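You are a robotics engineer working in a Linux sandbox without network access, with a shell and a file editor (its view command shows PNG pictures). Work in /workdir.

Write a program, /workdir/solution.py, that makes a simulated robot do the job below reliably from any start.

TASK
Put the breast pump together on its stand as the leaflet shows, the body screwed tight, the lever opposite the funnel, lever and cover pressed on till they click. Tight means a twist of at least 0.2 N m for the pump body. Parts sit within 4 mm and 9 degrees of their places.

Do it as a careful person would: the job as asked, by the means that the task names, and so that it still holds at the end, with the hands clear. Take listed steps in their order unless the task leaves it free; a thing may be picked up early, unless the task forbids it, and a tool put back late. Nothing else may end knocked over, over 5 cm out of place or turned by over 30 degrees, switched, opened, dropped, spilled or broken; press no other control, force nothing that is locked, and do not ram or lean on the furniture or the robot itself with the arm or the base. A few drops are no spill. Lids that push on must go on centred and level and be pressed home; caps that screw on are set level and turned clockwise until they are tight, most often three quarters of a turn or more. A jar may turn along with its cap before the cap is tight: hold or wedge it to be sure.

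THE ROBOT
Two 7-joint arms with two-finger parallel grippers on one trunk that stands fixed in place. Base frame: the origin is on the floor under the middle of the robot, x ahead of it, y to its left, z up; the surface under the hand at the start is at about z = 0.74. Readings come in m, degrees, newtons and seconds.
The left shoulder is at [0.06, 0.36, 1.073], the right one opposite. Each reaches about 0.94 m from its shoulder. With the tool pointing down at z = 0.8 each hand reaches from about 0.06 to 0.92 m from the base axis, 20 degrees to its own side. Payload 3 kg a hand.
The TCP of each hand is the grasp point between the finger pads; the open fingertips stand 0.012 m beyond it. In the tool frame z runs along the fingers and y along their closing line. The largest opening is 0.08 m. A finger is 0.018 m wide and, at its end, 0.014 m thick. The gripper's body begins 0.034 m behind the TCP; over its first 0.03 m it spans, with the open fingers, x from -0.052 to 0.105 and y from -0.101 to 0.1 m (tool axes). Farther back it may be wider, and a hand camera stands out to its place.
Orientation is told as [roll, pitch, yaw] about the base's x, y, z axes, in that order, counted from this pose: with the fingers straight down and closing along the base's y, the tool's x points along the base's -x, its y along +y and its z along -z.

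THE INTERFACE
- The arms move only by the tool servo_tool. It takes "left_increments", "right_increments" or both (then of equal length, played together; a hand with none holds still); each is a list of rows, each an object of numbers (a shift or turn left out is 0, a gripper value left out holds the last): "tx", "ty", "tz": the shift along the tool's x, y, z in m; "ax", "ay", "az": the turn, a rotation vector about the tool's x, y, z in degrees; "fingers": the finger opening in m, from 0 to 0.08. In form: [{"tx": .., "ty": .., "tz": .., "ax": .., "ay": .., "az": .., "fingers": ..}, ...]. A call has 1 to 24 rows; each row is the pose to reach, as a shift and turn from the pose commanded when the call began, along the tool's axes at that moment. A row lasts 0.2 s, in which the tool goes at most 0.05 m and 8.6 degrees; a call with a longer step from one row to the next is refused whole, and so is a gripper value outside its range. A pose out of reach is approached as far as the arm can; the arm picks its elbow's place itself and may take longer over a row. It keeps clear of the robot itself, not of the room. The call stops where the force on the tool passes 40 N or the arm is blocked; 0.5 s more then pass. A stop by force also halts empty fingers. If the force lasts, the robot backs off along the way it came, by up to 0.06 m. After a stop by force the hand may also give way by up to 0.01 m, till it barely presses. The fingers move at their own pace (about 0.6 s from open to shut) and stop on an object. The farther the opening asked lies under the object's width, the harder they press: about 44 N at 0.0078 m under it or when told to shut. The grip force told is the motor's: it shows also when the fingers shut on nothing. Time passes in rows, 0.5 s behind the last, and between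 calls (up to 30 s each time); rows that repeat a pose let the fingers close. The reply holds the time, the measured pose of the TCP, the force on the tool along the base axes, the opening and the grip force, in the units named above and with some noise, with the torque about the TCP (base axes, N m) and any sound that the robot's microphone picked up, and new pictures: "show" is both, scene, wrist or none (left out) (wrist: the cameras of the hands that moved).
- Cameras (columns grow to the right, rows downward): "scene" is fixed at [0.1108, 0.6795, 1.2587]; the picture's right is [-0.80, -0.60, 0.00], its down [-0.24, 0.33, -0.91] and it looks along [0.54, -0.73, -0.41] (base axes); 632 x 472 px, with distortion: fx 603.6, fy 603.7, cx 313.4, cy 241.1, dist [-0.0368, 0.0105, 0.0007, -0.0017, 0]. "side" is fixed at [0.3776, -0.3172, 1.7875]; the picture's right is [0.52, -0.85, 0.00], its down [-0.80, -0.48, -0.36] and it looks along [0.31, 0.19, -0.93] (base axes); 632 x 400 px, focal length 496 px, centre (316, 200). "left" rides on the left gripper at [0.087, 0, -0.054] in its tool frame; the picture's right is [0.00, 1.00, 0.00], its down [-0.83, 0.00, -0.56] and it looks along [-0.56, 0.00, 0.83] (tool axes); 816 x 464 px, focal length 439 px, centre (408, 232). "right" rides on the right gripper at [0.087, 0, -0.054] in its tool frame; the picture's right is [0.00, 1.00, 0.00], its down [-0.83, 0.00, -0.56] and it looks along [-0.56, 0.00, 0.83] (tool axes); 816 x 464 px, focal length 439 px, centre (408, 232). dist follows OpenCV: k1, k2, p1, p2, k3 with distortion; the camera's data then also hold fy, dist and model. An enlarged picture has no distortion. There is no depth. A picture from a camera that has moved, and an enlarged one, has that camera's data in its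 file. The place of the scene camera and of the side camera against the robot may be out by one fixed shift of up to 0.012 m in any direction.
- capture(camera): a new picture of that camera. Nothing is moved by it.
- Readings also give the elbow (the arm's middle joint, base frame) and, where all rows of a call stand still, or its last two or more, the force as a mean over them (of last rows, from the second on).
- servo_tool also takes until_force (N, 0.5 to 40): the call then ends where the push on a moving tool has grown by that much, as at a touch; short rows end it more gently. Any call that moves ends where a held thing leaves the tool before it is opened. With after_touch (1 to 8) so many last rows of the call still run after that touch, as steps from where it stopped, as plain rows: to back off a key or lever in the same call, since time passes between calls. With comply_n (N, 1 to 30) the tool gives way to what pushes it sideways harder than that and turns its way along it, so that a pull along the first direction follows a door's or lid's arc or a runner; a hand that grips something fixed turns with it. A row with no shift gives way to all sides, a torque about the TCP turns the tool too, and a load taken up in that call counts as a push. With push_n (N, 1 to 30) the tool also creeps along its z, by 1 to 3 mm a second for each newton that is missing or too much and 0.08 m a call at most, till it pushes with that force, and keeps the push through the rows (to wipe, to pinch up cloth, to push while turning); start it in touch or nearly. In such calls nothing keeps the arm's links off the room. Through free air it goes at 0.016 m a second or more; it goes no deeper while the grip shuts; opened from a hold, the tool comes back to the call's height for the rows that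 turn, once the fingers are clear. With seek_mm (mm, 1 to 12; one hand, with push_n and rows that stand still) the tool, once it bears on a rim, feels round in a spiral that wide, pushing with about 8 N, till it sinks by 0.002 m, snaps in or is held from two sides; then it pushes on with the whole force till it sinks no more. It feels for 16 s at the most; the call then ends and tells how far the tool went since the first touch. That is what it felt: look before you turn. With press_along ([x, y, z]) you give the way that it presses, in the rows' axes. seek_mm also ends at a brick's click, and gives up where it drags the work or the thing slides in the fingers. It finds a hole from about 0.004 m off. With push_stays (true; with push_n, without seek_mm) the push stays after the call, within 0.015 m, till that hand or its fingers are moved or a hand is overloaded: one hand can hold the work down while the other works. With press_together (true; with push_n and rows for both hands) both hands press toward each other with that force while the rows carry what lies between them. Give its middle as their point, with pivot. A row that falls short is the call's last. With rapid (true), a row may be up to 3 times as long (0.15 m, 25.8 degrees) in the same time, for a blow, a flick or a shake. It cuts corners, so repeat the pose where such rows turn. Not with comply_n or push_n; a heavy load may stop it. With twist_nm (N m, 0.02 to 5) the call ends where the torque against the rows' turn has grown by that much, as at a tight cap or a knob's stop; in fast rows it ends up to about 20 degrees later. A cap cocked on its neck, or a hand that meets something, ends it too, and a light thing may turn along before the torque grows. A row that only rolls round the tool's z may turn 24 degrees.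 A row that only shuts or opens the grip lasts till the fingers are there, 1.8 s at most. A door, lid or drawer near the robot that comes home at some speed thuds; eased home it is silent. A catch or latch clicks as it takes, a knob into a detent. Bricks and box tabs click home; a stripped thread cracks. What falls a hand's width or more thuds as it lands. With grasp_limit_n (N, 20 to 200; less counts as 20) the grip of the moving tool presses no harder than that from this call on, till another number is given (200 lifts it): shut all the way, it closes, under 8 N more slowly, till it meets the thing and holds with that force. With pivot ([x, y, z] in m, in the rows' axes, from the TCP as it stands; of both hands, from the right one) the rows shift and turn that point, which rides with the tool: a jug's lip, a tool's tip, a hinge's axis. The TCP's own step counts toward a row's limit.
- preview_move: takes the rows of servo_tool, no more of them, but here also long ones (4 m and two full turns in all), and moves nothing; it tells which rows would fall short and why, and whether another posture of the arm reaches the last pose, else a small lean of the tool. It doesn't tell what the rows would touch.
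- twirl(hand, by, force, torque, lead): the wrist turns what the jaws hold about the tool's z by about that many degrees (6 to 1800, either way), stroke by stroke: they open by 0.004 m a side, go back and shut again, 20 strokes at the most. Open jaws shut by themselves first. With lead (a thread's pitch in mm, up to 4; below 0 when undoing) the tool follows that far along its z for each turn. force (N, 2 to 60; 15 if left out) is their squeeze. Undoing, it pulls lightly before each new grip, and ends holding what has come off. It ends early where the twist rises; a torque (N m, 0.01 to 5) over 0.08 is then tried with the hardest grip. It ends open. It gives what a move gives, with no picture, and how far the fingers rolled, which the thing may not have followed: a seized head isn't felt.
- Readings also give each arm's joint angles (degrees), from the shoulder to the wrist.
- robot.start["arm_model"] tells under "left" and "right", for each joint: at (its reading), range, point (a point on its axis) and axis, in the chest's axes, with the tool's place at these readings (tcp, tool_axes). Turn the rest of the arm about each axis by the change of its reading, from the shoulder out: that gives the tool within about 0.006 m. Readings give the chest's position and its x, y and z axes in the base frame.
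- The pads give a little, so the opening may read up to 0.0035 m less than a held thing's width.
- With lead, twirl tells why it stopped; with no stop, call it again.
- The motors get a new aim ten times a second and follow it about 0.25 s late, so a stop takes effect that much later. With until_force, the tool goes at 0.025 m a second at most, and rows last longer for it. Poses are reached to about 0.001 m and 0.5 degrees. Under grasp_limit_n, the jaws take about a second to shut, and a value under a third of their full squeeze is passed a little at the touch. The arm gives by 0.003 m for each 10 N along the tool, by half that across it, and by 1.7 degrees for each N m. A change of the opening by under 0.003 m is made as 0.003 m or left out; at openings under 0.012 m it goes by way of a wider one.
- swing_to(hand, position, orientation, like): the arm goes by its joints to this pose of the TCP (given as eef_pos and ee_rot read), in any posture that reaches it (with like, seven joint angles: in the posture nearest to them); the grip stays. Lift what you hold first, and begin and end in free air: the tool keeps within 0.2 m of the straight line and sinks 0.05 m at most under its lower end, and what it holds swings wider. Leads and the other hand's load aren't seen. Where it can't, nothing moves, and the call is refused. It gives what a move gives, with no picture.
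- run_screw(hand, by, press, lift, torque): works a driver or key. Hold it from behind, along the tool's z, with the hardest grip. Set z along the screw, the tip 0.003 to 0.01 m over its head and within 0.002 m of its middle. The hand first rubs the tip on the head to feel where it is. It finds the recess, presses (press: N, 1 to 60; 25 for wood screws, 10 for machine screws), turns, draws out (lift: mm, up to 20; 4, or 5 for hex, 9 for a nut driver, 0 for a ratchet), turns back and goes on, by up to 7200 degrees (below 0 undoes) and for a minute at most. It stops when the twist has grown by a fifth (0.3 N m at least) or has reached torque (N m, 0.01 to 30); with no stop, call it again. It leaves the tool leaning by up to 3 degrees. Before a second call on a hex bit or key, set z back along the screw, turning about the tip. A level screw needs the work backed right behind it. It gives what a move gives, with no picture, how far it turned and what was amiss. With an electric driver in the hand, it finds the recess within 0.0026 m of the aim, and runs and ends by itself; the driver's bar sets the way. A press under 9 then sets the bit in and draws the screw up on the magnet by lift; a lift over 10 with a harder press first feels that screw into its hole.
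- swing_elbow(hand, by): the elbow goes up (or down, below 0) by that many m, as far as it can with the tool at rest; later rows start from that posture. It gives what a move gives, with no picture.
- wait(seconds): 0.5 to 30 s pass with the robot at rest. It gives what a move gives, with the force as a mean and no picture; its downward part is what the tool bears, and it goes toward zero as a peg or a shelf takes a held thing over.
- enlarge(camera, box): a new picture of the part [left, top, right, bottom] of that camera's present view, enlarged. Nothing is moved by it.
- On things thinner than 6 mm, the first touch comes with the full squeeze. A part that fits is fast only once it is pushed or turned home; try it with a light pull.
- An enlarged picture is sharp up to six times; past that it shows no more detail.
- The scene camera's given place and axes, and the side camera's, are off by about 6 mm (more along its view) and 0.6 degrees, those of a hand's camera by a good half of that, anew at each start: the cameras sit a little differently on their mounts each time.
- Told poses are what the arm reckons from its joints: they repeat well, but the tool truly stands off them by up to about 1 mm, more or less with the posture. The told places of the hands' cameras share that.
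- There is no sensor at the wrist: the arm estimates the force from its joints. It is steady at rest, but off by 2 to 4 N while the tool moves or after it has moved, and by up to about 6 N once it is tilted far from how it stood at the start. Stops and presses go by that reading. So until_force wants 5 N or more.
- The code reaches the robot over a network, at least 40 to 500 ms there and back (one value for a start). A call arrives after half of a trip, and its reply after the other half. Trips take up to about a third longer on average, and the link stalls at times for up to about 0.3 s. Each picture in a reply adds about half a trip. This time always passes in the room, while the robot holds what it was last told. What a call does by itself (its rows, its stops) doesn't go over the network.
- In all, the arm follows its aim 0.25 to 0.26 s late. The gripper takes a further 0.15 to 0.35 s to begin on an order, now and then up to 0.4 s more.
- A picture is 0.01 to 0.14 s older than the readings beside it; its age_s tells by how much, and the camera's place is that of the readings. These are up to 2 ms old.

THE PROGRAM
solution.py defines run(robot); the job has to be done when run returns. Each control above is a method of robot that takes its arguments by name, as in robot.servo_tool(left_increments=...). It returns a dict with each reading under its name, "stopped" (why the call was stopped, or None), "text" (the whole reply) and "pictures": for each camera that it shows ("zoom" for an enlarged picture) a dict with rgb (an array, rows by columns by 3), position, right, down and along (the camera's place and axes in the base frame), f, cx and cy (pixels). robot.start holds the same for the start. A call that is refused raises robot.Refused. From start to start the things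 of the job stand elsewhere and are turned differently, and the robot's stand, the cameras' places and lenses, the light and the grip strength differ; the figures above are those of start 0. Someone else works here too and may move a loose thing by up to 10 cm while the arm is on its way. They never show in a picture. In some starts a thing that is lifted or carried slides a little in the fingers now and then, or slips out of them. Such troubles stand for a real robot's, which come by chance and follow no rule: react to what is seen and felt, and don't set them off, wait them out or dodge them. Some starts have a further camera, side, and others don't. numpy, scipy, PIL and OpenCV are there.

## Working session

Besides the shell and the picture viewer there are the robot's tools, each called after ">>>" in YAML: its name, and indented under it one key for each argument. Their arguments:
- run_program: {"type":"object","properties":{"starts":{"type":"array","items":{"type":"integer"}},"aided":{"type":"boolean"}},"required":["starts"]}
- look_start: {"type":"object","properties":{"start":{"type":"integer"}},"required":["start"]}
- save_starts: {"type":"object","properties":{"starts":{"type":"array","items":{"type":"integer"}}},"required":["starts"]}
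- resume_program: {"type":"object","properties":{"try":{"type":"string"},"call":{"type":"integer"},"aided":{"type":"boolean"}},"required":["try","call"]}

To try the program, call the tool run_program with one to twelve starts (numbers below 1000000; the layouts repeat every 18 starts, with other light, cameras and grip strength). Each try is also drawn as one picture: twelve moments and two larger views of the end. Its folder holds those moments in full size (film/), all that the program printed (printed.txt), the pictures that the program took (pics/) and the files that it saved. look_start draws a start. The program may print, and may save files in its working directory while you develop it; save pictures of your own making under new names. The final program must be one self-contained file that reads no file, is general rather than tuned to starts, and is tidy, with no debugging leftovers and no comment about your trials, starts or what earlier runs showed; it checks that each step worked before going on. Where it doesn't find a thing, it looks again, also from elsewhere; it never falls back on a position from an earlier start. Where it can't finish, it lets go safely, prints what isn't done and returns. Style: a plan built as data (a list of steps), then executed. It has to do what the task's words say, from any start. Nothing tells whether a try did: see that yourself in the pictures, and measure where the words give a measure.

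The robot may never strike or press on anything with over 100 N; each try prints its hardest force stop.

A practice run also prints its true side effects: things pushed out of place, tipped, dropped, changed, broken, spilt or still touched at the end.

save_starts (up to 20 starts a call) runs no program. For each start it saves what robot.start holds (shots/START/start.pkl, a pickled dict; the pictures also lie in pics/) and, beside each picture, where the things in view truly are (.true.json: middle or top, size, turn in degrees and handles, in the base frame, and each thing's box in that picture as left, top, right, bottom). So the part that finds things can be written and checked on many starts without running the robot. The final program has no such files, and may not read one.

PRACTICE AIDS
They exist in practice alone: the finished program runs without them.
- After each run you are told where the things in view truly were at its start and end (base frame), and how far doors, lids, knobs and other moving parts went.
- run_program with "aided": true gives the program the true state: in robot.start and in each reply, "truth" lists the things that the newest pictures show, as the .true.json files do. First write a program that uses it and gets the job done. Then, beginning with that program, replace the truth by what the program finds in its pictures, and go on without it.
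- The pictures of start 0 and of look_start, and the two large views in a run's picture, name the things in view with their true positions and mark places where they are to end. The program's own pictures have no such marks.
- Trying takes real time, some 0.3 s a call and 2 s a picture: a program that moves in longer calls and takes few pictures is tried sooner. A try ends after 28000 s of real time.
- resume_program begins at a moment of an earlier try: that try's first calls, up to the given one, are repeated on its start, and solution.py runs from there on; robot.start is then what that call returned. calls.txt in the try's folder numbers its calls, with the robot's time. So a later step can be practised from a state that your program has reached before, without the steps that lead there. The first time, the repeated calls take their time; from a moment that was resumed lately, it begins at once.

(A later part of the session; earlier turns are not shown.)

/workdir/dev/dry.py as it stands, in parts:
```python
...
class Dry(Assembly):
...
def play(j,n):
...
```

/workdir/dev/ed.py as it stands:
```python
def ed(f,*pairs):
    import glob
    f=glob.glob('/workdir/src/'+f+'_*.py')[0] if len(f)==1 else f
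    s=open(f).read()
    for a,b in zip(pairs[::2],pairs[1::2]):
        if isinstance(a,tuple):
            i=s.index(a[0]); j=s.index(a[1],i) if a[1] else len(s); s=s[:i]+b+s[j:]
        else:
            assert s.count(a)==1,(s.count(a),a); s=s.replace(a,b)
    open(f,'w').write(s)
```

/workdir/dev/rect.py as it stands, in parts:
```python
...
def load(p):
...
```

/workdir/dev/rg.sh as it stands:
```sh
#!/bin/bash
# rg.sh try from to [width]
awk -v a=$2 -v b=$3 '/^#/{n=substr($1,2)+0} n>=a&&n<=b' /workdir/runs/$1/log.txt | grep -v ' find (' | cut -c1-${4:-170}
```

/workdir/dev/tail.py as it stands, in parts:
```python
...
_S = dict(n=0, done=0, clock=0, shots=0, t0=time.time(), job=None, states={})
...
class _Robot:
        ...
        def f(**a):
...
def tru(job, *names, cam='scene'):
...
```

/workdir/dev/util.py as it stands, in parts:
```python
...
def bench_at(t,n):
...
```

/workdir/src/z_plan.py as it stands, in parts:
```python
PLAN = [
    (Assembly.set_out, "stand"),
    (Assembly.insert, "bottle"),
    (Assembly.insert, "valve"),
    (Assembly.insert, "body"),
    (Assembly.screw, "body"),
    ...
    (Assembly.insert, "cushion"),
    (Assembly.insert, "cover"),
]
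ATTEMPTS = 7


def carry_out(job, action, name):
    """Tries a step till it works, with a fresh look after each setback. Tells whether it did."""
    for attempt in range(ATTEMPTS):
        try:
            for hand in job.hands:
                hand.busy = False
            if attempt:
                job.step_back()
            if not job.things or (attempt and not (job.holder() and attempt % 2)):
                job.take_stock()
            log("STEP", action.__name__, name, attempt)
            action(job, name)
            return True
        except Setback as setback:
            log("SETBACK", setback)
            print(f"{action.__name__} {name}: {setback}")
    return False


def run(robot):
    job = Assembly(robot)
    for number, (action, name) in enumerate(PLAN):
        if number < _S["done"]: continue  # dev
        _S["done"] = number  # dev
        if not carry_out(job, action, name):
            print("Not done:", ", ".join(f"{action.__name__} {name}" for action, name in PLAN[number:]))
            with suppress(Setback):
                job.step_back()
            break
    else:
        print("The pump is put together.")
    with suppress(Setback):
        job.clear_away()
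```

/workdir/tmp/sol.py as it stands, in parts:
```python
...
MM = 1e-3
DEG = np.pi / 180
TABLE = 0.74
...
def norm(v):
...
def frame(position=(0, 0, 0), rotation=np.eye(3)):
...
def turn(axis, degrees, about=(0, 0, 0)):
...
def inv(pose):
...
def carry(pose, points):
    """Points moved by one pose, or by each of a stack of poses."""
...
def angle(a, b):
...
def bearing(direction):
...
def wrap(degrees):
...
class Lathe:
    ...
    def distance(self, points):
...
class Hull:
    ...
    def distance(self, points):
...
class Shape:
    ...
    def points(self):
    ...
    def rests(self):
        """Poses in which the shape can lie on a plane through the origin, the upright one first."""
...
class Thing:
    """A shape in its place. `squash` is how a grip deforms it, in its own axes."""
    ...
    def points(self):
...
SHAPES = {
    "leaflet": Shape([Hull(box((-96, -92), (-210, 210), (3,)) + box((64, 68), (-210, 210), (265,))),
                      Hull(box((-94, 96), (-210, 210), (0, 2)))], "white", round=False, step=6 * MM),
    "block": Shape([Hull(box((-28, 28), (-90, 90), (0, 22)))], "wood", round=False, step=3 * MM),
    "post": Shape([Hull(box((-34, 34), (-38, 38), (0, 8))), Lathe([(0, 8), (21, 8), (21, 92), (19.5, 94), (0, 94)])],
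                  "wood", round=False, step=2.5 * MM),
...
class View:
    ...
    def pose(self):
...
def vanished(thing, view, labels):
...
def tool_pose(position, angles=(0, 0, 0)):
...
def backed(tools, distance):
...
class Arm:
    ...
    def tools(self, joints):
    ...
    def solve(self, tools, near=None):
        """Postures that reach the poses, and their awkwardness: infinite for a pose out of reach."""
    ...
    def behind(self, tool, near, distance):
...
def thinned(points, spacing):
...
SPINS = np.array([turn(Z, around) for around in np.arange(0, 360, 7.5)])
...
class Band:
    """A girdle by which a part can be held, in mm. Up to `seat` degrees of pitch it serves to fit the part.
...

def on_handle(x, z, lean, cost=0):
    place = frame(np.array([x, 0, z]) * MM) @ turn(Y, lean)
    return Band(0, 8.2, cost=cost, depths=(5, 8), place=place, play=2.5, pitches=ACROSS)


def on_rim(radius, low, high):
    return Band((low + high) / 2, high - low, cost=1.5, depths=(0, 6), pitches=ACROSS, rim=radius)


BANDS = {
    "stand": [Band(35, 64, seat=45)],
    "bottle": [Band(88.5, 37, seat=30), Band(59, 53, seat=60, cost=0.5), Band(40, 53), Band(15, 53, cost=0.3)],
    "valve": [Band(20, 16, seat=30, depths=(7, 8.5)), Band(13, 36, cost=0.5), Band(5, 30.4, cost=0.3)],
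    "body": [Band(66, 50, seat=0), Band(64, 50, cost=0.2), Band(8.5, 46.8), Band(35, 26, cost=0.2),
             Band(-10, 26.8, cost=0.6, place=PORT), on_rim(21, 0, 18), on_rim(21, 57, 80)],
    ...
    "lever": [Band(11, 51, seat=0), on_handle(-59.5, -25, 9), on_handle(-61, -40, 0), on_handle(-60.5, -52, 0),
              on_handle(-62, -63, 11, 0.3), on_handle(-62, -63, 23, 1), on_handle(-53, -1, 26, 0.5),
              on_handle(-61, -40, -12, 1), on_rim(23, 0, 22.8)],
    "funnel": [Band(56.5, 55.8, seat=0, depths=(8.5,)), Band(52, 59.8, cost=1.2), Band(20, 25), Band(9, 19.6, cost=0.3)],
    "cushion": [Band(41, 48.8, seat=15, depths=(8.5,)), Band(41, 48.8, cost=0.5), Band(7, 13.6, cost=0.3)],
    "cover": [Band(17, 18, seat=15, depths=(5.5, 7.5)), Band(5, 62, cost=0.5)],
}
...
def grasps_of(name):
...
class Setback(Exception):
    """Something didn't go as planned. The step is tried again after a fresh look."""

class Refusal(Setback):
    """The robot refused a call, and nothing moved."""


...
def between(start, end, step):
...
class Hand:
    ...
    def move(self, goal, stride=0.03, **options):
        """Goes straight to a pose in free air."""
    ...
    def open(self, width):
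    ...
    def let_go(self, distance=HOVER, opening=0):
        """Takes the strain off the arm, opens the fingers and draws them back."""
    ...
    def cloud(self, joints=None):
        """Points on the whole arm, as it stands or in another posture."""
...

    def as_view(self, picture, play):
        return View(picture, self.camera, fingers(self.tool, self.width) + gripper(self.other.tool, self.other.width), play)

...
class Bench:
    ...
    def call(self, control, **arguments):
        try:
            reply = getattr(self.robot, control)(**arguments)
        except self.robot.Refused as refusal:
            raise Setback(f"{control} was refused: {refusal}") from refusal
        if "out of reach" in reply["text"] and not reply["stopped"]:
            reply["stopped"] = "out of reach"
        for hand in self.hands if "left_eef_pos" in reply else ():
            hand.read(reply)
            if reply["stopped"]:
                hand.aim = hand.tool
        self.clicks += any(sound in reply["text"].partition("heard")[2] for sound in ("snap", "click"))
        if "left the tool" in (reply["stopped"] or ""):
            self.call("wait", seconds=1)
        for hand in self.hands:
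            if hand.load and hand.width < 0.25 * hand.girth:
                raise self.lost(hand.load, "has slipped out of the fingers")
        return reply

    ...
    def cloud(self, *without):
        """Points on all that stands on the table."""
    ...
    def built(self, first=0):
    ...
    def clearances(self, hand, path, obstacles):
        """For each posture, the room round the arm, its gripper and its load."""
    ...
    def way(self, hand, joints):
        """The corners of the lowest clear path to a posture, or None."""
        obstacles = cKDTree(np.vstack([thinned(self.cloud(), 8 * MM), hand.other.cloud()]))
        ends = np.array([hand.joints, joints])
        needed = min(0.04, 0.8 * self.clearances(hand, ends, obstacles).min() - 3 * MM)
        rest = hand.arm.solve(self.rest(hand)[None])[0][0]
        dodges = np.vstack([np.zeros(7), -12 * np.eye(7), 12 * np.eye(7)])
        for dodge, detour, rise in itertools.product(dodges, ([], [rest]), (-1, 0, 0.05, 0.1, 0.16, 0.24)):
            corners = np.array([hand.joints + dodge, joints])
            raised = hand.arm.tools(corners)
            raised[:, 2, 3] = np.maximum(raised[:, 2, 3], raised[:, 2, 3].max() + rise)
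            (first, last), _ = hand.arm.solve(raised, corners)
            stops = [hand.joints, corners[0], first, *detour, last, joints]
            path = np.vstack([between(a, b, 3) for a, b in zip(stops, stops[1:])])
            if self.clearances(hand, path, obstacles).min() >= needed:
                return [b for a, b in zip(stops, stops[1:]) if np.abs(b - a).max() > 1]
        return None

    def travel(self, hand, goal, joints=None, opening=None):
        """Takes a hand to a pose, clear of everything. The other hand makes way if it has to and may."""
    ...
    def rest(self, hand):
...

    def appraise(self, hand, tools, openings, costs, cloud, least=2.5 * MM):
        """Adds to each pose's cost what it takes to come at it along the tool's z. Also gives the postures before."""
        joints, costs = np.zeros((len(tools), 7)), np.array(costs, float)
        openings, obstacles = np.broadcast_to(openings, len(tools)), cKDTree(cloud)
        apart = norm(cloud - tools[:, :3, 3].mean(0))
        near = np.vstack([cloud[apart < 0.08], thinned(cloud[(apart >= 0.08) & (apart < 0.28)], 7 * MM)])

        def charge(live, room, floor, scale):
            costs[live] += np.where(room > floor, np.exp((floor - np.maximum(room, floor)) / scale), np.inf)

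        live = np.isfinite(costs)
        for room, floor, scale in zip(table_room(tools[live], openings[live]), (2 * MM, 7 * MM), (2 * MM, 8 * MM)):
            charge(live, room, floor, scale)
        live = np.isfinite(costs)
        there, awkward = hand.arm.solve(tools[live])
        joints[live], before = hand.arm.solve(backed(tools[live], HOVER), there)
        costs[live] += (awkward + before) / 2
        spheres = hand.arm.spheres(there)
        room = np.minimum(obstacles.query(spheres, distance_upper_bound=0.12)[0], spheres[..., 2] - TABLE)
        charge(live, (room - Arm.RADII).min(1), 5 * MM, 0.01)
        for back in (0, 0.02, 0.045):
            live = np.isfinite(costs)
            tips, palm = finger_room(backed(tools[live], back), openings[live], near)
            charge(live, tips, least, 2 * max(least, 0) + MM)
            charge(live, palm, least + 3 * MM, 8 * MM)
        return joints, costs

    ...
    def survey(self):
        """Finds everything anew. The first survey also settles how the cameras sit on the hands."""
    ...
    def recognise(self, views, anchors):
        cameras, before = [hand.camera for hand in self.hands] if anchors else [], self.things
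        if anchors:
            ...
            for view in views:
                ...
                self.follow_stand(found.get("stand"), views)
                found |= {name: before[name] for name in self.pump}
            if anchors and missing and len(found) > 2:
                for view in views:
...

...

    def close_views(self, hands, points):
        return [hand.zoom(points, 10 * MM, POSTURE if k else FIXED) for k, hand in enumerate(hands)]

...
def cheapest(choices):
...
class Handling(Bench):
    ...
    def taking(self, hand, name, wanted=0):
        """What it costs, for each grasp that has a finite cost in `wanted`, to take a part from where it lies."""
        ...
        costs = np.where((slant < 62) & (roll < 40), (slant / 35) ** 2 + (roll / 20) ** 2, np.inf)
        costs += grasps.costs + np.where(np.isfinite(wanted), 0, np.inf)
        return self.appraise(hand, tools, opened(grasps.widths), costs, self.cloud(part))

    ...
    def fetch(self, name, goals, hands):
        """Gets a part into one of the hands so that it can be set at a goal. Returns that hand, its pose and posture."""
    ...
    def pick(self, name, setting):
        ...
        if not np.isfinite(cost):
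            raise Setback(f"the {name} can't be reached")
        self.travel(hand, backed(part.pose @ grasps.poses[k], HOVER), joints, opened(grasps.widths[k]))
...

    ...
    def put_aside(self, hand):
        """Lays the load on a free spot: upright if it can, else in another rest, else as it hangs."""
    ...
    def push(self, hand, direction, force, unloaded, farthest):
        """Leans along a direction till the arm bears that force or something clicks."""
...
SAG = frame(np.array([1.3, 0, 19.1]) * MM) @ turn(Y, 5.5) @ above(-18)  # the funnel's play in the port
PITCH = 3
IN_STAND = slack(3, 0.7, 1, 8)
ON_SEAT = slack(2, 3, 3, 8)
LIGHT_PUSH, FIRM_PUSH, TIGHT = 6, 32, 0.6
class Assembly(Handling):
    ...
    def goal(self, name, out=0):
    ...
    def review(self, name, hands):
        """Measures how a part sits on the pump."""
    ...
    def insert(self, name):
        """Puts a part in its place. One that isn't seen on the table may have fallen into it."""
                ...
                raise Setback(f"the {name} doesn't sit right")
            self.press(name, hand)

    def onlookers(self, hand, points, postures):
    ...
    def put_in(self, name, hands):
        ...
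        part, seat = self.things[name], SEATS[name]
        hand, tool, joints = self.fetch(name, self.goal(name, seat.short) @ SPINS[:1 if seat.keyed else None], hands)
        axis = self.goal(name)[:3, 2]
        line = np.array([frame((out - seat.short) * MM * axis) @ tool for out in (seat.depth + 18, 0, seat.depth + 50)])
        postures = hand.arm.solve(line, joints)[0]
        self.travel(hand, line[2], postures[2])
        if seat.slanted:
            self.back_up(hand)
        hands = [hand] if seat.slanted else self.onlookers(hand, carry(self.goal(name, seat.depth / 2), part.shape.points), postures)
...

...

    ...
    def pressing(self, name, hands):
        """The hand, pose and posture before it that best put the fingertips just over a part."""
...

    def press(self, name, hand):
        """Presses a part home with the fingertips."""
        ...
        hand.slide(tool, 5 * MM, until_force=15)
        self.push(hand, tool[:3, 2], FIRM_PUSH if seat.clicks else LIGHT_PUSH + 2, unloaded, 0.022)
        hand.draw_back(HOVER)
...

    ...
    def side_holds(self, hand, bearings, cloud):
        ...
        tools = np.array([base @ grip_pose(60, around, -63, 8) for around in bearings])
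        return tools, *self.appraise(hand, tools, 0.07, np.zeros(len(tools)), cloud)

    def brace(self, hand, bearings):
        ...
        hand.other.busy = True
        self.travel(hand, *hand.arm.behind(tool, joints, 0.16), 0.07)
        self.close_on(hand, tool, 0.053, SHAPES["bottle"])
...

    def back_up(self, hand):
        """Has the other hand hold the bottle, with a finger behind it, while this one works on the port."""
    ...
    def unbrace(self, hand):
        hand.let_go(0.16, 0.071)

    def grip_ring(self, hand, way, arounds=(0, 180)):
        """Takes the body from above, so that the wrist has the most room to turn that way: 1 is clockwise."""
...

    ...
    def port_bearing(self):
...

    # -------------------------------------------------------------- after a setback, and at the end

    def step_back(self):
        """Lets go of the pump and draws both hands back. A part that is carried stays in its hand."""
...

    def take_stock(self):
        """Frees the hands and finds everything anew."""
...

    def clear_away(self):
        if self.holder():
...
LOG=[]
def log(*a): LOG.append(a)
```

```bash
cd /workdir/dev && cat > e_.py <<'E'
from ed import ed
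ed('g','raise Setback(f"{control} was refused: {refusal}") from refusal','raise Refusal(f"{control} was refused: {refusal}") from refusal',
'corners = np.array([hand.joints + dodge, joints])','corners = np.clip([hand.joints + dodge, joints], hand.arm.low, hand.arm.high)',
'stops = [hand.joints, corners[0], first, *detour, last, joints]','stops = [hand.joints, *corners[:int(dodge.any())], first, *detour, last, joints]',
'cloud, least=2.5 * MM):','cloud, least=2.5 * MM, run_up=0.045):',
'(apart < 0.28)]','(apart < 0.235 + run_up)]',
'for back in (0, 0.02, 0.045):','for back in np.arange(0, run_up, 0.022):')
ed('i','''        return tools, *self.appraise(hand, tools, 0.07, np.zeros(len(tools)), cloud)''',
'''        return tools, *self.appraise(hand, tools, 0.07, np.zeros(len(tools)), cloud, 5 * MM, SIDE_RUN_UP)''',
'hand.arm.behind(tool, joints, 0.16)','hand.arm.behind(tool, joints, SIDE_RUN_UP)',
'hand.let_go(0.16, 0.071)','hand.let_go(SIDE_RUN_UP, 0.071)',
'PITCH = 3\n','PITCH = 3\nSIDE_RUN_UP = 0.135\n')
ed('h','''        costs += grasps.costs + np.where(np.isfinite(wanted), 0, np.inf)
''','''        costs += grasps.costs + np.where(np.isfinite(wanted), 0, np.inf) + 6 * hand.unseen(part.shape, grasps.poses) ** 2
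''')
ed('f','''    def as_view(self''','''    def unseen(self, shape, grasps):
        """For each grasp, the share of the shape that would be out of the camera's view."""
        local = carry(inv(grasps @ self.eye), shape.points[::len(shape.points) // 40])
        return (np.abs(local[..., :2]) * self.finder.f > local[..., 2:] * self.finder.size / 2).any(-1).mean(1)

    def as_view(self''')
ed('e','''def on_handle(x, z, lean, cost=0):''','''def on_handle(x, z, lean, cost=1.5):''',
'''def on_rim(radius, low, high):
    return Band((low + high) / 2, high - low, cost=1.5,''','''def on_rim(radius, low, high, cost=1.5):
    return Band((low + high) / 2, high - low, cost=cost,''',
'''on_handle(-62, -63, 11, 0.3), on_handle(-62, -63, 23, 1), on_handle(-53, -1, 26, 0.5),
              on_handle(-61, -40, -12, 1), on_rim(23, 0, 22.8)]''','''on_handle(-62, -63, 11, 2), on_handle(-62, -63, 23, 3), on_handle(-53, -1, 26, 2),
              on_handle(-61, -40, -12, 2.5), on_rim(23, 0, 22.8, 0)]''',
'''Band(5, 62, cost=0.5)],''','''Band(20, 18, cost=0.3), Band(7, 62, cost=0.5, depths=(7, 9.5))],''')
E
python3 e_.py; cd ..; python3 - <<'E'
import sys; sys.path.insert(0,'dev')
from util import *
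j=bench_at('025_start4',329); h=j.hands[0]
q=h.arm.solve(tool_pose((.66,.31,1.07),(0,-20.8,-104.9))[None])[0][0]
t=time.time(); w=j.way(h,q); print(w,time.time()-t); print(h.arm.tools(np.array(w))[:,:3,3])
j=bench_at('025_start0',604)
for h in j.hands: print(j.taking(h,'cover')[1].min())
for n in BANDS:
    g=grasps_of(n); u=h.unseen(SHAPES[n],g.poses); print(n,len(u),u[np.isfinite(g.seating)].min(),u[np.isfinite(g.seating)].max(),u.mean())
E
(python3 dev/dry.py 'range(0,18,2)' > tmp/d0.txt & python3 dev/dry.py 'range(1,18,2)' > tmp/d1.txt; wait); cat tmp/d0.txt tmp/d1.txt
```

```text
None 5.113860607147217
0 ok [0.44 -0.04] sta:l1 bot:l0 val:r2 bod:r5 m screw:r3@135 face:l2@70 dia:l1 ste:r0 lev:r9 m fun:l1 cus:l1 cov:l1 42s
2 ok [0.49 0.1] bot:l0 val:l0 bod:l5 m screw:l3@195 face:l3@40 dia:r0 ste:r0 lev:r10 m fun:l1 cus:l1 cov:l1 26s
4 ok [0.61 0.12] sta:l0 bot:r1 val:l1 bod:l8 m screw:r3@90 face:l3@215 dia:r0 ste:l0 lev:r9 m fun:l1 cus:l3 cov:l1 42s
6 ok [0.5 -0.12] sta:l0 bot:l0 val:l1 bod:l0 screw:l3@225 face:l4@215 dia:l0 ste:l1 lev:r10 m fun:l1 cus:l1 cov:l1 37s
8 FAIL lever no clear way for the left arm ['insert', 'put_in', 'fetch', 'hand_over', 'travel'] [0.48 0.05] bot:l1 val:r0 bod:l5 m screw:r3@90 face:l3@40 dia:r0 ste:r1 lev:r10 m 33s
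10 ok [0.59 0.07] sta:l0 bot:l0 val:l0 bod:l6 m screw:r3@135 face:l3@215 dia:r0 ste:r0 lev:r12 m fun:l1 cus:l1 cov:l2 37s
12 ok [0.62 0.09] sta:l0 bot:l0 val:l0 bod:r7 m screw:r3@120 face:l3@215 dia:l0 ste:r1 lev:r10 m fun:l2 cus:l1 cov:l1 36s
14 ok [0.58 -0.15] sta:r1 bot:r0 val:l2 bod:r6 m screw:l3@240 face:l5@155 dia:r0 ste:l1 lev:r11 m fun:l2 cus:l3 cov:l2 52s
16 ok [0.39 0.03] sta:r1 bot:r0 val:r1 bod:l8 m screw:l3@165 face:l2@55 dia:r1 ste:r0 lev:r10 m fun:l1 cus:l1 cov:l2 38s
1 ok [0.45 -0.12] sta:l0 bot:l0 val:l1 bod:r8 m screw:r3@105 face:l3@200 dia:l0 ste:l0 lev:r9 m fun:l1 cus:l2 cov:l1 50s
3 ok [0.57 -0.13] sta:l0 bot:r0 val:r0 bod:l5 m screw:r3@75 face:l3@185 dia:l2 ste:r2 lev:r10 m fun:l1 cus:l2 cov:l1 40s
5 ok [0.41 -0.01] sta:l1 bot:r0 val:l1 bod:r6 m screw:l3@210 face:l3@10 dia:l1 ste:l0 lev:r10 m fun:l1 cus:l1 cov:l1 45s
7 ok [0.5 -0.13] sta:l0 bot:r0 val:l1 bod:l6 m screw:r2@90 face:l3@185 dia:l1 ste:l0 lev:r11 m fun:l1 cus:l2 cov:l1 35s
9 ok [0.45 -0.02] sta:r1 bot:r2 val:l0 bod:l12 m screw:l3@225 face:l3@55 dia:l0 ste:l1 lev:l10 m fun:l1 cus:l1 cov:l1 37s
11 ok [0.52 0.11] sta:l0 bot:r0 val:l1 bod:l6 m screw:l3@255 face:l3@40 dia:l1 ste:r1 lev:r10 m fun:l0 cus:l1 cov:l1 39s
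13 ok [0.39 0] sta:l1 bot:l1 val:l1 bod:l6 m screw:r3@105 face:l2@25 dia:l1 ste:l1 lev:r10 m fun:l1 cus:l2 cov:l1 27s
15 ok [0.65 -0.04] sta:r0 bot:r0 val:l0 bod:l6 m screw:l3@240 face:l3@200 dia:r0 ste:r0 lev:r10 m fun:l1 cus:l1 cov:l1 32s
17 ok [0.45 -0.14] sta:l0 bot:l0 val:l0 bod:l7 m screw:r2@105 face:l3@200 dia:l1 ste:l1 lev:r9 m fun:l1 cus:l1 cov:l1 34sTraceback (most recent call last):
  File "<stdin>", line 5, in <module>
  File "/workdir/tmp/sol.py", line 745, in tools
    return self.chain(joints)[2]
           ~~~~~~~~~~^^^^^^^^
  File "/workdir/tmp/sol.py", line 733, in chain
    pose = np.tile(np.eye(4), (len(joints), 1, 1))
                               ~~~^^^^^^^^
TypeError: len() of unsized object
```

```bash
cd /workdir && cat > dev/t18.py <<'E'
from dry import *
def why(j,h,q):
    for nm,c in (('things',j.cloud()),('other',h.other.cloud())):
        ob=cKDTree(c); print(nm,j.clearances(h,np.array([h.joints,q]),ob)*1000)
        print(' path',j.clearances(h,between(h.joints,q,6),ob)*1000)
        for d in np.vstack([-12*np.eye(7),12*np.eye(7)])[[1,3,5,8,10,12]]: print('  ',d,j.clearances(h,between(h.joints,h.joints+d,3),ob)*1000,j.clearances(h,between(q,q+d,3),ob)*1000)
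    print(h.joints,q,h.tool[:3,3],h.arm.tools(q[None])[0,:3,2:].T,h.other.tool[:3,2:].T)
j=bench_at('025_start4',329); h=j.hands[0]
q=h.arm.solve(tool_pose((.66,.31,1.07),(0,-20.8,-104.9))[None])[0][0]
why(j,h,q)
j=bench_at('025_start0',604)
for h in j.hands: print(j.taking(h,'cover')[1].min())
for n in BANDS:
    g=grasps_of(n); u=h.unseen(SHAPES[n],g.poses); print(n,len(u),u[np.isfinite(g.seating)].min(),u[np.isfinite(g.seating)].max(),u.mean())
class D(Dry):
    def way(s,h,q):
        w=super().way(h,q)
        if w is None and h.other.busy: why(s,h,q)
        return w
play(D(8),8)
E
python3 dev/t18.py
```

```text
things [51.7 60. ]
 path [60. 60. 60. 60. 60. 60. 60. 60. 60. 60. 60. 60. 60.]
   [ -0. -12.  -0.  -0.  -0.  -0.  -0.] [60. 60. 60. 60. 60.] [60. 60. 60. 60. 60.]
   [ -0.  -0.  -0. -12.  -0.  -0.  -0.] [60. 60. 60. 60. 60.] [60. 60. 60. 60. 60.]
   [ -0.  -0.  -0.  -0.  -0. -12.  -0.] [50.73 50.04 49.63 49.36 49.15] [60. 60. 60. 60. 60.]
   [ 0. 12.  0.  0.  0.  0.  0.] [ 22.98  -5.19 -32.76 -59.7  -85.94] [60. 60. 60. 60. 60.]
   [ 0.  0.  0. 12.  0.  0.  0.] [ 36.89  22.56   8.73  -4.59 -17.36] [60. 60. 60. 60. 60.]
   [ 0.  0.  0.  0.  0. 12.  0.] [52.46 45.2  39.68 32.85 25.44] [60. 60. 60. 60. 60.]
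other [51.7 60. ]
 path [60.   53.9  44.52 41.18 43.01 49.64 55.31 60.   60.   60.   60.   60.   60.  ]
   [ -0. -12.  -0.  -0.  -0.  -0.  -0.] [60.   44.34 36.04 30.97 12.89] [60. 60. 60. 60. 60.]
   [ -0.  -0.  -0. -12.  -0.  -0.  -0.] [60.   60.   60.   57.71 57.41] [60. 60. 60. 60. 60.]
   [ -0.  -0.  -0.  -0.  -0. -12.  -0.] [50.73 50.04 49.63 49.36 49.15] [60. 60. 60. 60. 60.]
   [ 0. 12.  0.  0.  0.  0.  0.] [ 22.98  -5.19 -32.76 -59.7  -85.94] [60. 60. 60. 60. 60.]
   [ 0.  0.  0. 12.  0.  0.  0.] [ 36.89  22.56   8.73  -4.59 -17.36] [60. 60. 60. 60. 60.]
   [ 0.  0.  0.  0.  0. 12.  0.] [52.95 54.47 56.27 58.33 60.  ] [60. 60. 60. 60. 60.]
[  -0.3   81.8   15.    26.2   27.9  120.8 -132.3] [  -2.17   12.69    1.23  102.27   20.74   72.13 -113.54] [0.68 0.17 0.86] [[-0.09 -0.34 -0.93]
 [ 0.66  0.31  1.07]] [[-0.01  0.   -1.  ]
 [ 0.61  0.12  0.95]]
inf
inf
stand 1056 0.0 0.5238095238095238 0.1610073953823954
bottle 4272 0.0 0.4634146341463415 0.264627295149356
valve 2640 0.0 0.0 0.10335623678646935
body 7680 0.024390243902439025 0.1951219512195122 0.18960238821138212
diaphragm 3936 0.0 0.09523809523809523 0.1821222899728997
stem 5568 0.0 0.0975609756097561 0.15940829128118866
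lever 9696 0.04878048780487805 0.3902439024390244 0.3911142638654109
funnel 3936 0.0 0.024390243902439025 0.18502131667658142
cushion 4080 0.0 0.0975609756097561 0.17421688187470113
cover 3264 0.0 0.04878048780487805 0.13783775705404114
things [60. 60.]
 path [60. 60. 60. 60. 60. 60. 60. 60. 60. 60. 60. 60. 60.]
   [ -0. -12.  -0.  -0.  -0.  -0.  -0.] [60. 60. 60. 60. 60.] [60. 60. 60. 60. 60.]
   [ -0.  -0.  -0. -12.  -0.  -0.  -0.] [60. 60. 60. 60. 60.] [60. 60. 60. 60. 60.]
   [ -0.  -0.  -0.  -0.  -0. -12.  -0.] [60. 60. 60. 60. 60.] [60. 60. 60. 60. 60.]
   [ 0. 12.  0.  0.  0.  0.  0.] [60. 60. 60. 60. 60.] [60.   60.   58.42 37.41 23.24]
   [ 0.  0.  0. 12.  0.  0.  0.] [60. 60. 60. 60. 60.] [60. 60. 60. 60. 60.]
   [ 0.  0.  0.  0.  0. 12.  0.] [60. 60. 60. 60. 60.] [60. 60. 60. 60. 60.]
other [60.   35.74]
 path [60.   60.   60.   60.   60.   50.92 22.87 10.62  6.49  4.92 20.81 30.27 35.74]
   [ -0. -12.  -0.  -0.  -0.  -0.  -0.] [60. 60. 60. 60. 60.] [20.57  9.94  9.    6.77  6.6 ]
   [ -0.  -0.  -0. -12.  -0.  -0.  -0.] [60. 60. 60. 60. 60.] [31.6  28.37 22.93 16.45 25.38]
   [ -0.  -0.  -0.  -0.  -0. -12.  -0.] [60. 60. 60. 60. 60.] [41.61 44.48 48.36 52.59 56.11]
   [ 0. 12.  0.  0.  0.  0.  0.] [60. 60. 60. 60. 60.] [32.22 23.55 33.73 53.11 40.89]
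   [ 0.  0.  0. 12.  0.  0.  0.] [60. 60. 60. 60. 60.] [30.68 16.88  7.28  8.97 14.06]
   [ 0.  0.  0.  0.  0. 12.  0.] [60. 60. 60. 60. 60.] [30.44 26.39 24.23 19.26 14.59]
[-11.85 -38.02  -1.13 145.36  -0.73  72.65 -12.53] [-15.99  37.33   6.29  96.98  59.48  91.84  57.05] [0.4  0.44 1.13] [[-0.2  -0.94 -0.28]
 [ 0.66  0.28  0.95]] [[ 0.44  0.17 -0.88]
 [ 0.63  0.2   0.94]]
8 FAIL lever no clear way for the left arm ['insert', 'put_in', 'fetch', 'hand_over', 'travel'] [0.48 0.05] bot:l1 val:r0 bod:l5 m screw:r3@90 face:l3@40 dia:r0 ste:r1 lev:r10 m 35s
```

```bash
cd /workdir/dev && cat > e_.py <<'E'
from ed import ed
ed('g',('''    def way(self''','''    def travel('''),
'''    def waypoints(self, hand, ends):
        """The two postures, some near each of them, and the hand's rest."""
        arm, tools = hand.arm, hand.arm.tools(ends)
        shifted = [arm.solve(poses, ends)[0] for distance in (0.06, 0.13, 0.2, 0.28)
                   for poses in (frame(distance * Z) @ tools, backed(tools, distance))]
        bent = [np.clip(ends + sign * 15 * np.eye(7)[k], arm.low, arm.high) for k in (0, 1, 3, 4, 5) for sign in (-1, 1)]
        return np.vstack([ends, *shifted, *bent, arm.solve(self.rest(hand)[None])[0]])

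    def way(self, hand, joints):
        """The corners of a short and clear path to a posture, or None. A leg is checked once it looks best."""
        obstacles = cKDTree(np.vstack([thinned(self.cloud(), 8 * MM), hand.other.cloud()]))
        stops = self.waypoints(hand, np.array([hand.joints, joints]))
        needed = min(0.035, 0.8 * self.clearances(hand, stops[:2], obstacles).min() - 3 * MM)
        costs, checked = 20 + norm(stops - stops[:, None]), set()
        while True:
            route, following = [0], dijkstra(costs, indices=1, return_predecessors=True)[1]
            while following[route[-1]] >= 0:
                route.append(following[route[-1]])
            legs = {tuple(sorted(leg)) for leg in zip(route, route[1:])} - checked
            if not legs:
                return stops[route[1:]] if route[1:] else None
            checked |= legs
            for a, b in legs:
                room = self.clearances(hand, between(stops[a], stops[b], 3), obstacles)
                costs[[a, b], [b, a]] += 300 * np.maximum(0.045 - room, 0).sum() if room.min() >= needed else np.inf

''')
ed('a','from scipy.spatial import ConvexHull','from scipy.sparse.csgraph import dijkstra\nfrom scipy.spatial import ConvexHull')
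E
python3 e_.py; cd ..; cat > dev/drop.py <<'E'
from dry import *
import copy
STEPS=[('set_out','stand')]+[('insert',p) for p in ('bottle','valve','body')]+[('screw','body'),('face','body')]+[('insert',p) for p in ('diaphragm','stem','lever','funnel','cushion','cover')]
def snap(j): return ({k:t.pose.copy() for k,t in j.things.items()},list(j.pump),j.fitter,[(h.joints,h.tool,h.aim,h.width) for h in j.hands])
def back(j,s):
    j.things={k:Thing(SHAPES[k],p.copy()) for k,p in s[0].items()}; j.pump=list(s[1]); j.fitter=s[2]
    for h,d in zip(j.hands,s[3]): h.joints,h.tool,h.aim,h.width=d; h.load=None; h.busy=False; h.girth=0
def place(j,p,rng):
    sh=SHAPES[p]; c=j.things['stand'].centre
    while True:
        r,a=rng.uniform(.06,.17),rng.uniform(0,360)
        if p in('funnel','cushion','cover'): a=j.port_bearing()+rng.normal()*40
        k=rng.integers(len(sh.rests))
        t=Thing(sh,frame([c[0]+r*np.cos(a*DEG),c[1]+r*np.sin(a*DEG),TABLE])@turn(Z,rng.uniform(0,360))@sh.rests[k])
        if min(o.distance(t.points).min() for n,o in j.things.items() if n!=p)>1*MM: j.things[p].pose=t.pose; return r,a,k
if __name__=='__main__':
  for n in eval(sys.argv[1]):
    j=Dry(n); rng=np.random.default_rng(n+int(sys.argv[2]))
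    for a,p in STEPS:
        s=snap(j)
        if a=='insert':
            r,b,k=place(j,p,rng); sol.LOG.clear(); tilt=angle(j.things[p].pose[:3,2],Z)
            try: j.insert(p); res='ok'
            except Setback as e: res='FAIL %s %s'%(e,[f.name for f in traceback.extract_tb(e.__traceback__)][3:])
            print(n,p,'r%.0f a%.0f tilt%.0f'%(r*1000,wrap(b-j.port_bearing()),tilt),res,*['%s%.0f'%(l[2][0],l[3]) if l[0]=='fetch' else 'ASIDE%.0f'%l[1] if l[0]=='aside' else l[0] for l in sol.LOG if l[0] in('fetch','aside','meeting','shift')],flush=True)
        back(j,s); getattr(j,a)(p)
E
python3 dev/dry.py '[8]'; (timeout 500 python3 dev/drop.py '[0,4,6,10]' 0 > tmp/d0.txt & timeout 500 python3 dev/drop.py '[1,5,9,15]' 0 > tmp/d1.txt; wait); cat tmp/d0.txt tmp/d1.txt | sort -k2,2 -k5,5 | cut -c1-170
```

```text
8 ok [0.48 0.05] bot:l1 val:r0 bod:l5 m screw:r3@90 face:l3@40 dia:r0 ste:r1 lev:r10 m fun:l1 cus:l1 cov:l2 46s
1 body r105 a-95 tilt0 ok l1
5 body r159 a154 tilt0 ok l0
10 body r97 a-78 tilt180 ok r4 meeting
9 body r168 a-153 tilt180 ok l4 meeting
0 body r140 a-85 tilt90 FAIL no clear way for the left arm ['fetch', 'pick', 'travel'] l6
15 body r119 a-170 tilt90 ok r7 meeting
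4 body r168 a172 tilt90 FAIL no clear way for the right arm ['fetch', 'pick', 'travel'] r8
6 body r96 a147 tilt90 ok l8 meeting
0 bottle r130 a36 tilt0 ok r0
1 bottle r116 a-104 tilt0 ok l0
15 bottle r98 a-116 tilt0 ok r0
9 bottle r156 a120 tilt0 ok r0
10 bottle r116 a23 tilt180 ok l5 meeting
4 bottle r164 a14 tilt180 ok r5 meeting
6 bottle r119 a20 tilt180 ok r5 meeting
5 bottle r149 a-8 tilt90 ok l6 meeting
0 cover r158 a78 tilt0 ok l2
9 cover r95 a-47 tilt0 ok r22 ASIDE1 l1
1 cover r118 a7 tilt150 FAIL no clear way for the right arm ['fetch', 'hand_over', 'travel'] r11 meeting
10 cover r110 a-20 tilt150 FAIL no clear way for the right arm ['fetch', 'pick', 'travel'] r9
5 cover r95 a-44 tilt150 ok r7 meeting
6 cover r100 a1 tilt150 FAIL the cover can't be reached ['fetch', 'pick'] linf
15 cover r98 a6 tilt180 FAIL no clear way for the right arm ['fetch', 'pick', 'travel'] r9
4 cover r100 a-32 tilt180 FAIL no clear way for the right arm ['fetch', 'pick', 'travel'] r9
1 cushion r145 a26 tilt0 ok l3
5 cushion r108 a-16 tilt0 ok r22 ASIDE1 l1
6 cushion r119 a-21 tilt180 FAIL no clear way for the right arm ['fetch', 'pick', 'travel'] r10
0 cushion r95 a31 tilt63 ok l22 ASIDE3 l1
10 cushion r152 a-27 tilt63 FAIL no clear way for the right arm ['fetch', 'pick', 'travel'] r10
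15 cushion r106 a-26 tilt63 ok l5
4 cushion r136 a30 tilt63 ok l7
9 cushion r146 a-39 tilt63 ok l7
1 diaphragm r119 a-81 tilt0 ok l1
4 diaphragm r164 a25 tilt0 ok l1
6 diaphragm r154 a148 tilt0 ok r1
9 diaphragm r93 a-148 tilt0 ok l2
0 diaphragm r93 a82 tilt180 ok r7 meeting
10 diaphragm r151 a121 tilt180 ok r6 meeting
15 diaphragm r160 a-32 tilt75 ok r21 ASIDE3 r10 meeting
5 diaphragm r134 a12 tilt75 ok l10 meeting
1 funnel r78 a-5 tilt0 ok l26 ASIDE1 l1
10 funnel r76 a62 tilt0 ok r23 ASIDE1 l1
4 funnel r162 a-39 tilt0 ok l1
9 funnel r166 a-14 tilt0 ok l1
5 funnel r156 a-52 tilt180 ok r5 meeting
6 funnel r125 a12 tilt180 ok r6 meeting
0 funnel r113 a31 tilt69 FAIL no clear way for the right arm ['fetch', 'pick', 'travel'] r8
15 funnel r89 a14 tilt69 ok l23 ASIDE4 r7 meeting
0 lever r135 a164 tilt180 FAIL no clear way for the left arm ['fetch', 'pick', 'travel'] l7
1 lever r140 a-5 tilt180 ok l7 meeting
9 lever r160 a-160 tilt180 FAIL no clear way for the right arm ['fetch', 'hand_over', 'travel'] r7 meeting
10 lever r156 a1 tilt42 FAIL no clear way for the left arm ['fetch', 'pick', 'travel'] l11
15 lever r87 a88 tilt42 FAIL no clear way for the left arm ['fetch', 'pick', 'travel'] l5
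5 lever r156 a72 tilt42 ok l11 meeting
6 lever r153 a-59 tilt42 ok l4
4 lever r163 a-5 tilt93 ok r9 meeting
10 stem r75 a111 tilt0 ok r2
4 stem r114 a-35 tilt0 ok r2
5 stem r90 a-53 tilt0 ok r2
6 stem r151 a68 tilt0 ok r1
9 stem r146 a-59 tilt0 ok l1
1 stem r93 a-37 tilt180 ok l7 meeting
15 stem r146 a-70 tilt180 ok l6 meeting
0 stem r102 a-71 tilt99 FAIL no clear way for the right arm ['fetch', 'hand_over', 'travel'] r11 meeting
0 valve r149 a-92 tilt0 ok l0
1 valve r94 a66 tilt0 ok l1
10 valve r153 a127 tilt138 FAIL no clear way for the right arm ['fetch', 'hand_over', 'travel'] r8 meeting
9 valve r139 a-13 tilt138 ok r8 meeting
15 valve r153 a-81 tilt180 ok l6 meeting
4 valve r127 a-34 tilt180 ok l10 meeting
5 valve r86 a-142 tilt180 ok r8 meeting
6 valve r169 a124 tilt75 ok l11 meeting
```

```bash
cd /workdir && sed -i 's/^        s=snap(j)$/        s=snap(j); back(j,s)/' dev/drop.py; (timeout 560 python3 dev/drop.py '[0,4,6,10]' 0 > tmp/d0.txt & timeout 560 python3 dev/drop.py '[1,5,9,15]' 0 > tmp/d1.txt; wait); cat tmp/d0.txt tmp/d1.txt | wc -l; cat tmp/d0.txt tmp/d1.txt | sort -k2,2 -k5,5 | cut -c1-170 | grep "FAIL\|ASIDE"
```

```text
72
9 cover r95 a-47 tilt0 ok r22 ASIDE1 l1
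6 cover r100 a1 tilt150 FAIL the cover can't be reached ['fetch', 'pick'] linf
5 cushion r108 a-16 tilt0 ok r22 ASIDE1 l1
0 cushion r95 a31 tilt63 ok l22 ASIDE3 l1
15 diaphragm r160 a-32 tilt75 ok r21 ASIDE3 r10 meeting
1 funnel r78 a-5 tilt0 ok l26 ASIDE1 l1
10 funnel r76 a62 tilt0 ok r23 ASIDE1 l1
15 funnel r89 a14 tilt69 ok l23 ASIDE4 r7 meeting
```

```bash
cd /workdir && python3 - <<'E'
import sys; sys.path.insert(0,'dev')
from util import *
for s in (1,2,3,5,11):
    st,S=pickle.load(open(f'runs/025_start{s}/states.pkl','rb')); last=None; out=[]
    for n in sorted(S):
        if 'body' in S[n]['pump']:
            T=S[n]['things']; v=(turn(Z,-bearing(T['body'][:3,0]))@T['bottle'])[:2,2]/DEG
            if last is None or norm(v-last)>.3: out.append('%d%s:%.1f,%.1f'%(n,S[n]['pump'][-1][:3],*v)); last=v
    print(s,*out)
E
dev/rg.sh 025_start11 520 580 200
```

```text
1 176bod:-0.8,-0.7 186bod:0.3,1.1 187bod:-1.1,0.4 194bod:-1.2,-0.0 199bod:1.2,0.0 206bod:0.9,-0.0 211bod:-0.9,0.0 223bod:0.0,-0.9 230bod:-0.5,-1.1 288bod:-0.2,1.2 289bod:-1.0,0.7 295bod:-0.9,0.2 300bod:0.0,-0.9 307bod:-0.0,-1.5 317bod:1.1,-1.0 331bod:1.3,0.2 339bod:1.0,0.1 344bod:0.2,1.0 348bod:0.5,0.6 368bod:0.9,0.7 379bod:0.7,0.4 485lev:0.1,0.8 493lev:0.3,0.4 503lev:0.3,0.8 529fun:0.6,1.2 539fun:0.7,0.8 559cus:0.9,1.2 578cus:0.5,0.9
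2 149bod:-0.1,0.3 154bod:-0.5,-0.2 159bod:0.4,0.3 173bod:-0.2,-0.3 180bod:-0.5,-0.3 185bod:0.5,0.3 192bod:0.1,-0.1 197bod:-0.1,0.1 204bod:0.4,0.6 209bod:-0.4,-0.6 216bod:-0.7,-1.1 221bod:0.1,-1.3 228bod:0.5,-0.8 238bod:0.8,-0.5 251bod:0.8,-0.1 262bod:-0.6,0.0 266bod:-0.2,0.4 286bod:0.2,0.7 476ste:0.0,0.3 499lev:-0.3,0.1 516lev:0.2,0.3 547fun:-0.5,-0.1 557fun:0.3,0.4
3 227bod:-0.1,-1.3 232bod:-0.5,-1.4 237bod:-0.6,1.3 238bod:-1.0,1.0 245bod:-1.4,-0.1 250bod:1.3,0.1 262bod:-1.4,0.1 274bod:1.4,-0.2 291bod:0.9,0.9 292bod:0.2,1.3 294bod:1.3,-0.2 296bod:0.9,0.9 297bod:0.2,1.3 299bod:1.3,-0.2 301bod:0.9,0.9 302bod:0.3,1.3 304bod:1.3,-0.2 324bod:1.0,0.4 329bod:-0.7,-0.8 353bod:-1.2,-0.7 398dia:-1.1,-1.0 403dia:-1.0,-1.4 442ste:-1.2,-0.9 486lev:-1.3,-1.4 496lev:-1.0,-1.1 524fun:-1.4,-1.0 534fun:-0.9,-1.2 554cus:-0.3,-1.0 574cus:-1.1,-1.0
5 177bod:-0.7,-1.3 182bod:-0.8,-0.9 187bod:0.0,1.2 188bod:-1.2,0.5 195bod:-1.4,0.1 200bod:1.4,-0.1 212bod:-1.3,-0.0 224bod:0.1,-1.2 231bod:0.0,-0.7 254bod:0.3,-0.2 260bod:0.3,0.1 265bod:-0.3,0.2 269bod:-0.1,0.8 331bod:0.3,0.7 496fun:-0.3,0.4 506fun:-0.0,0.7
11 219bod:-0.5,-1.1 229bod:-0.1,1.2 230bod:-0.5,1.1 239bod:-0.3,-0.1 244bod:0.3,0.1 253bod:-0.0,0.3 258bod:0.0,-0.3 272bod:0.2,0.3 281bod:-0.2,0.2 317bod:0.2,0.1 323bod:-0.4,-0.1 328bod:0.4,-0.1 332bod:-0.2,-0.5 469lev:-0.5,-0.8 477lev:-0.8,-0.5 487lev:-0.2,-0.5 522fun:-0.5,-0.5 532fun:-0.1,-0.4 571cus:2.4,-0.2
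#520 749s push 4.64 0.335 give 3.99 [0.7 0.7 6.2] 47.7
#520 749s pushed 0 [-0.25 0.45 0.43]
#522 751s in hand 0.753 [0.48 -0.47 -0.22] [0.92 -0.66 -0.01] v522.jpg
#522 751s measure 0.767 0.666 pump [0.02 -0.85 0.53] [0.21 -0.34 -0.11] 0.706 hold [-0.28 0.58 0.22] v522.jpg
#522 751s seen [0.15 0.79 0.66]
#528 759s watch right 0.496 [0.63 -0.04 1.12] [0.1 -20.7 104.9]
#532 762s review cushion 0.8 0.637 [1.1 1.44 0.63] 0.0278 v532.jpg
#533 762s TRUTH (funnel [567 149 909] -2 52) (cushion [572 153 913] 117 53)
#533 762s STEP insert cover 0
#533 762s fetch cover left 0.597 0.018 [-0 0 22.5] [0 -0 -1] (0.444 inf)
#537 771s inspect 0.84 [707.4 496.2 752.3] v537.jpg
#540 776s grip 16.4 18 [-0.13 0.12 -0.57] 41.1
#543 779s in hand 0.875 [-0.01 0.18 0.5] [0.13 -0.09 0] v543.jpg
#545 782s brace right 129 1.51
#550 791s grip 52.1 53 [0.21 -0.2 -0.15] 26.7
#552 793s in hand 0.76 [0.9 -0.5 -3.3] [0.07 -1.22 0.01] v552.jpg
#552 793s measure 0.761 0.66 pump [0.74 0.76 -0.13] [0.23 0.02 -0.26] 0.332 hold [-1 -0 3.3] v552.jpg
#552 793s line up [-0.1 1.2 -7.6] [-0.09 1.34 0]
#554 795s in hand 0.764 [-0.25 -0.17 0.61] [-0.65 0.35 -0] v554.jpg
#554 795s measure 0.764 0.672 pump [0.09 0.11 0.23] [0.07 -0.1 -0.04] 0.36 hold [0.15 -0.28 -0.6] v554.jpg
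#554 795s line up [0.05 0.02 0.36] [0.72 -0.47 0]
#556 798s push -0.732 0 give 0.916 [-1.9 1.3 -0.3] 16.4
#557 800s push 5.11 0.783 give 3.13 [1.8 2.8 4.2] 16.4
#558 801s push 10.2 1.54 give 5.37 [4.6 4.4 8.5] 16.4
#559 802s push 13.7 1.98 give 7.93 [6.2 5.2 11.9] 16.4
#560 804s TEXT servo_tool heard: snap
#560 804s push 18.4 3.5 give 9.41 [8.8 6.1 16] 16.4
#560 804s pushed 1 [-2.4 1.1 0.6]
#567 814s watch right 0.507 [0.64 -0.03 1.12] [0.1 -20.7 104.9]
#571 817s review cover 0.816 0.672 [-0.15 1.14 0.96] 1 v571.jpg
#572 817s TRUTH (funnel [573 153 907] -6 55) (cover [597 170 927] 123 55)
#576 829s END real 1.32e+03 cpu 89.9
```

```bash
cd /workdir/dev && cat > e_.py <<'E'
from ed import ed
ed('f','''class Refusal(Setback):''','''class Unreachable(Setback):
    """No hand can take a part from where it lies."""


class Refusal(Setback):''')
ed('h','''            raise Setback(f"the {name} can't be reached")''','''            raise Unreachable(f"the {name} can't be reached")''')
ed('g','''                found |= {name: before[name] for name in self.pump}
''','''                self.count_losses(overview)
                found |= {name: before[name] for name in self.pump}
''',
'''    def close_views(self''','''    def count_losses(self, overview):
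        """Strikes off what is no longer on the pump."""
        for k, thing in enumerate(self.built()):
            if sum(vanished(thing, view, labels) for view, labels in zip(overview.views, overview.labels)) > 1:
                del self.pump[k:]

    def close_views(self''')
ed('i','''        hand, tool, joints = self.fetch(name, self.goal(name, seat.short) @ SPINS[:1 if seat.keyed else None], hands)
''','''        try:
            hand, tool, joints = self.fetch(name, self.goal(name, seat.short) @ SPINS[:1 if seat.keyed else None], hands)
        except Unreachable:
            if self.fitter and norm(part.centre - self.things["stand"].centre) < 0.16:
                self.make_room(part)
            raise
''',
'''    def grip_ring(self''','''    def make_room(self, part):
        """Slides the pump away from a part that lies under it."""
        self.travel(self.fitter, self.rest(self.fitter))
        self.back_up(self.fitter)
        holder, cloud = self.fitter.other, self.cloud(*self.built())
        points, obstacles = np.vstack([thing.points for thing in self.built()]), cKDTree(cloud)
        shifts = np.array([frame(0.06 * spin[:3, 0]) for spin in SPINS[::2]])
        costs = [-100 * norm((carry(shift, points) - part.centre)[:, :2]).min()
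                 if obstacles.query(carry(shift, points))[0].min() > 6 * MM else np.inf for shift in shifts]
        costs = self.appraise(holder, shifts @ holder.aim, 0.07, costs, cloud, 5 * MM, SIDE_RUN_UP)[1]
        cost, shift = cheapest(zip(costs, shifts))
        log("shift", cost, shift[:3, 3])
        if np.isfinite(cost):
            holder.move(shift @ holder.aim, 5 * MM)
            for thing in self.built():
                thing.pose = shift @ thing.pose
        self.unbrace(holder)

    def grip_ring(self''',
'''    # -------------------------------------------------------------- after a setback, and at the end
''','''    def straighten(self, name):
        """Presses on the pump from above if the work on the port has left it leaning in its stand."""
        if angle(self.things["bottle"].pose[:3, 2], Z) > 1.8:
            hand = self.pressing("lever", self.hands)[0]
            self.press("lever", hand, LIGHT_PUSH + 6)
            self.review(name, self.onlookers(hand, self.things[name].points, hand.joints[None]))

    # -------------------------------------------------------------- after a setback, and at the end
''',
'''    def press(self, name, hand):''','''    def press(self, name, hand, force):''',
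'''self.push(hand, tool[:3, 2], FIRM_PUSH if seat.clicks else LIGHT_PUSH + 2, unloaded, 0.022)''','''self.push(hand, tool[:3, 2], force, unloaded, 0.022)''',
'''            self.press(name, hand)''','''            self.press(name, hand, FIRM_PUSH if seat.clicks else LIGHT_PUSH + 2)''',
('''    def take_stock(self):''','''    def clear_away('''),'''    def get_ready(self, setbacks):
        """After a setback, finds everything anew; but a part that is still in the hand first gets another try."""
        for hand in self.hands:
            hand.busy = False
        if setbacks:
            self.step_back()
        if not self.things or (setbacks and not (self.holder() and setbacks % 2)):
            if self.holder():
                self.put_aside(self.holder())
            self.survey()

''')
ed('z',('''    (Assembly.insert, "cover"),''',''),'''    (Assembly.insert, "cover"),
    (Assembly.straighten, "cover"),
]
ATTEMPTS = 8


def carry_out(job, plan):
    """Works through the plan, going back to any part that has come off again. Returns the steps left undone."""
    done, setbacks, attempts = 0, 0, [0] * len(plan)
    done = _S["done"]  # dev
    while done < len(plan) and attempts[done] < ATTEMPTS:
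        attempts[done] += 1
        try:
            job.get_ready(setbacks)
            done = next((k for k in range(done) if plan[k][1] not in job.pump), done)
            action, name = plan[done]
            _S["done"] = done  # dev
            log("STEP", action.__name__, name, setbacks)
            action(job, name)
            done, setbacks = done + 1, 0
        except Setback as setback:
            log("SETBACK", setback)
            print(f"Setback: {setback}")
            setbacks += 1
    return plan[done:]


def run(robot):
    job = Assembly(robot)
    undone = carry_out(job, PLAN)
    with suppress(Setback):
        if undone:
            job.step_back()
        job.clear_away()
    if undone:
        print("Not done:", ", ".join(f"{action.__name__} {name}" for action, name in undone))
    else:
        print("The pump is put together.")
''')
E
python3 e_.py; cd ..; cat > dev/t19.py <<'E'
from drop import *
b=bench_at('025_start0',604); j=Dry(0); b.fitter=j.hands[b.fitter.name=='right']; back(j,snap(b))
for k in range(3):
    for h in j.hands: h.busy=False
    try: j.insert('cover'); print('ok'); break
    except Setback as e: print(e)
for l in sol.LOG: print(*map(fmt,l))
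E
python3 dev/t19.py;  python3 dev/build.py -r 025_start11 572 -e /dev/stdin <<'E'
def EXPERIMENT(robot):
    job = Assembly(robot); job.pump.append('cover') if 'cover' not in job.pump else 0
    job.get_ready(0); job.straighten('cover'); log(angle(job.things["bottle"].pose[:3, 2], Z)); tru(job,'bottle','stand','body','cover')
    job.clear_away(); job.survey(); log(job.pump); job.call('wait',seconds=20);  tru(job,'bottle','stand','body','cover')
E
```

```text
the cover can't be reached
ok
fetch cover left inf 0.018 [-1.9 0 24.2] [0.26 0 -0.97] (0.427 inf)
brace right 146 1.74
grip 53 53 [0 0 0] 0
shift -1.52 [-0.04 -0.04 0]
fetch cover right 7.14 0.062 [-3.5 0 0.9] [0.5 -0 0.87] (0.498 inf)
grip 62 62 [-0 0 -0] 0
hand over 0.893 [-0 -1 -0]
meeting 10.3 [0.62 -0.19 0.96] [-16.3 37.6 12.2 110.3 82.2 99.2 52.4] [29.1 37.6 10.8 88 59.9 42.9 -168.6]
grip 18 18 [0 0 -0] 0
brace right 146 2.35
grip 53 53 [0 -0 0] 0
line up [0 -0 -11] [0 0 -0]
line up [0 0 0] [0 0 0]
pushed 1 [0 0 0]
watch right 0.425 [0.57 -0.08 1.08] [-0 -20.7 150.1]
2099 lines
```

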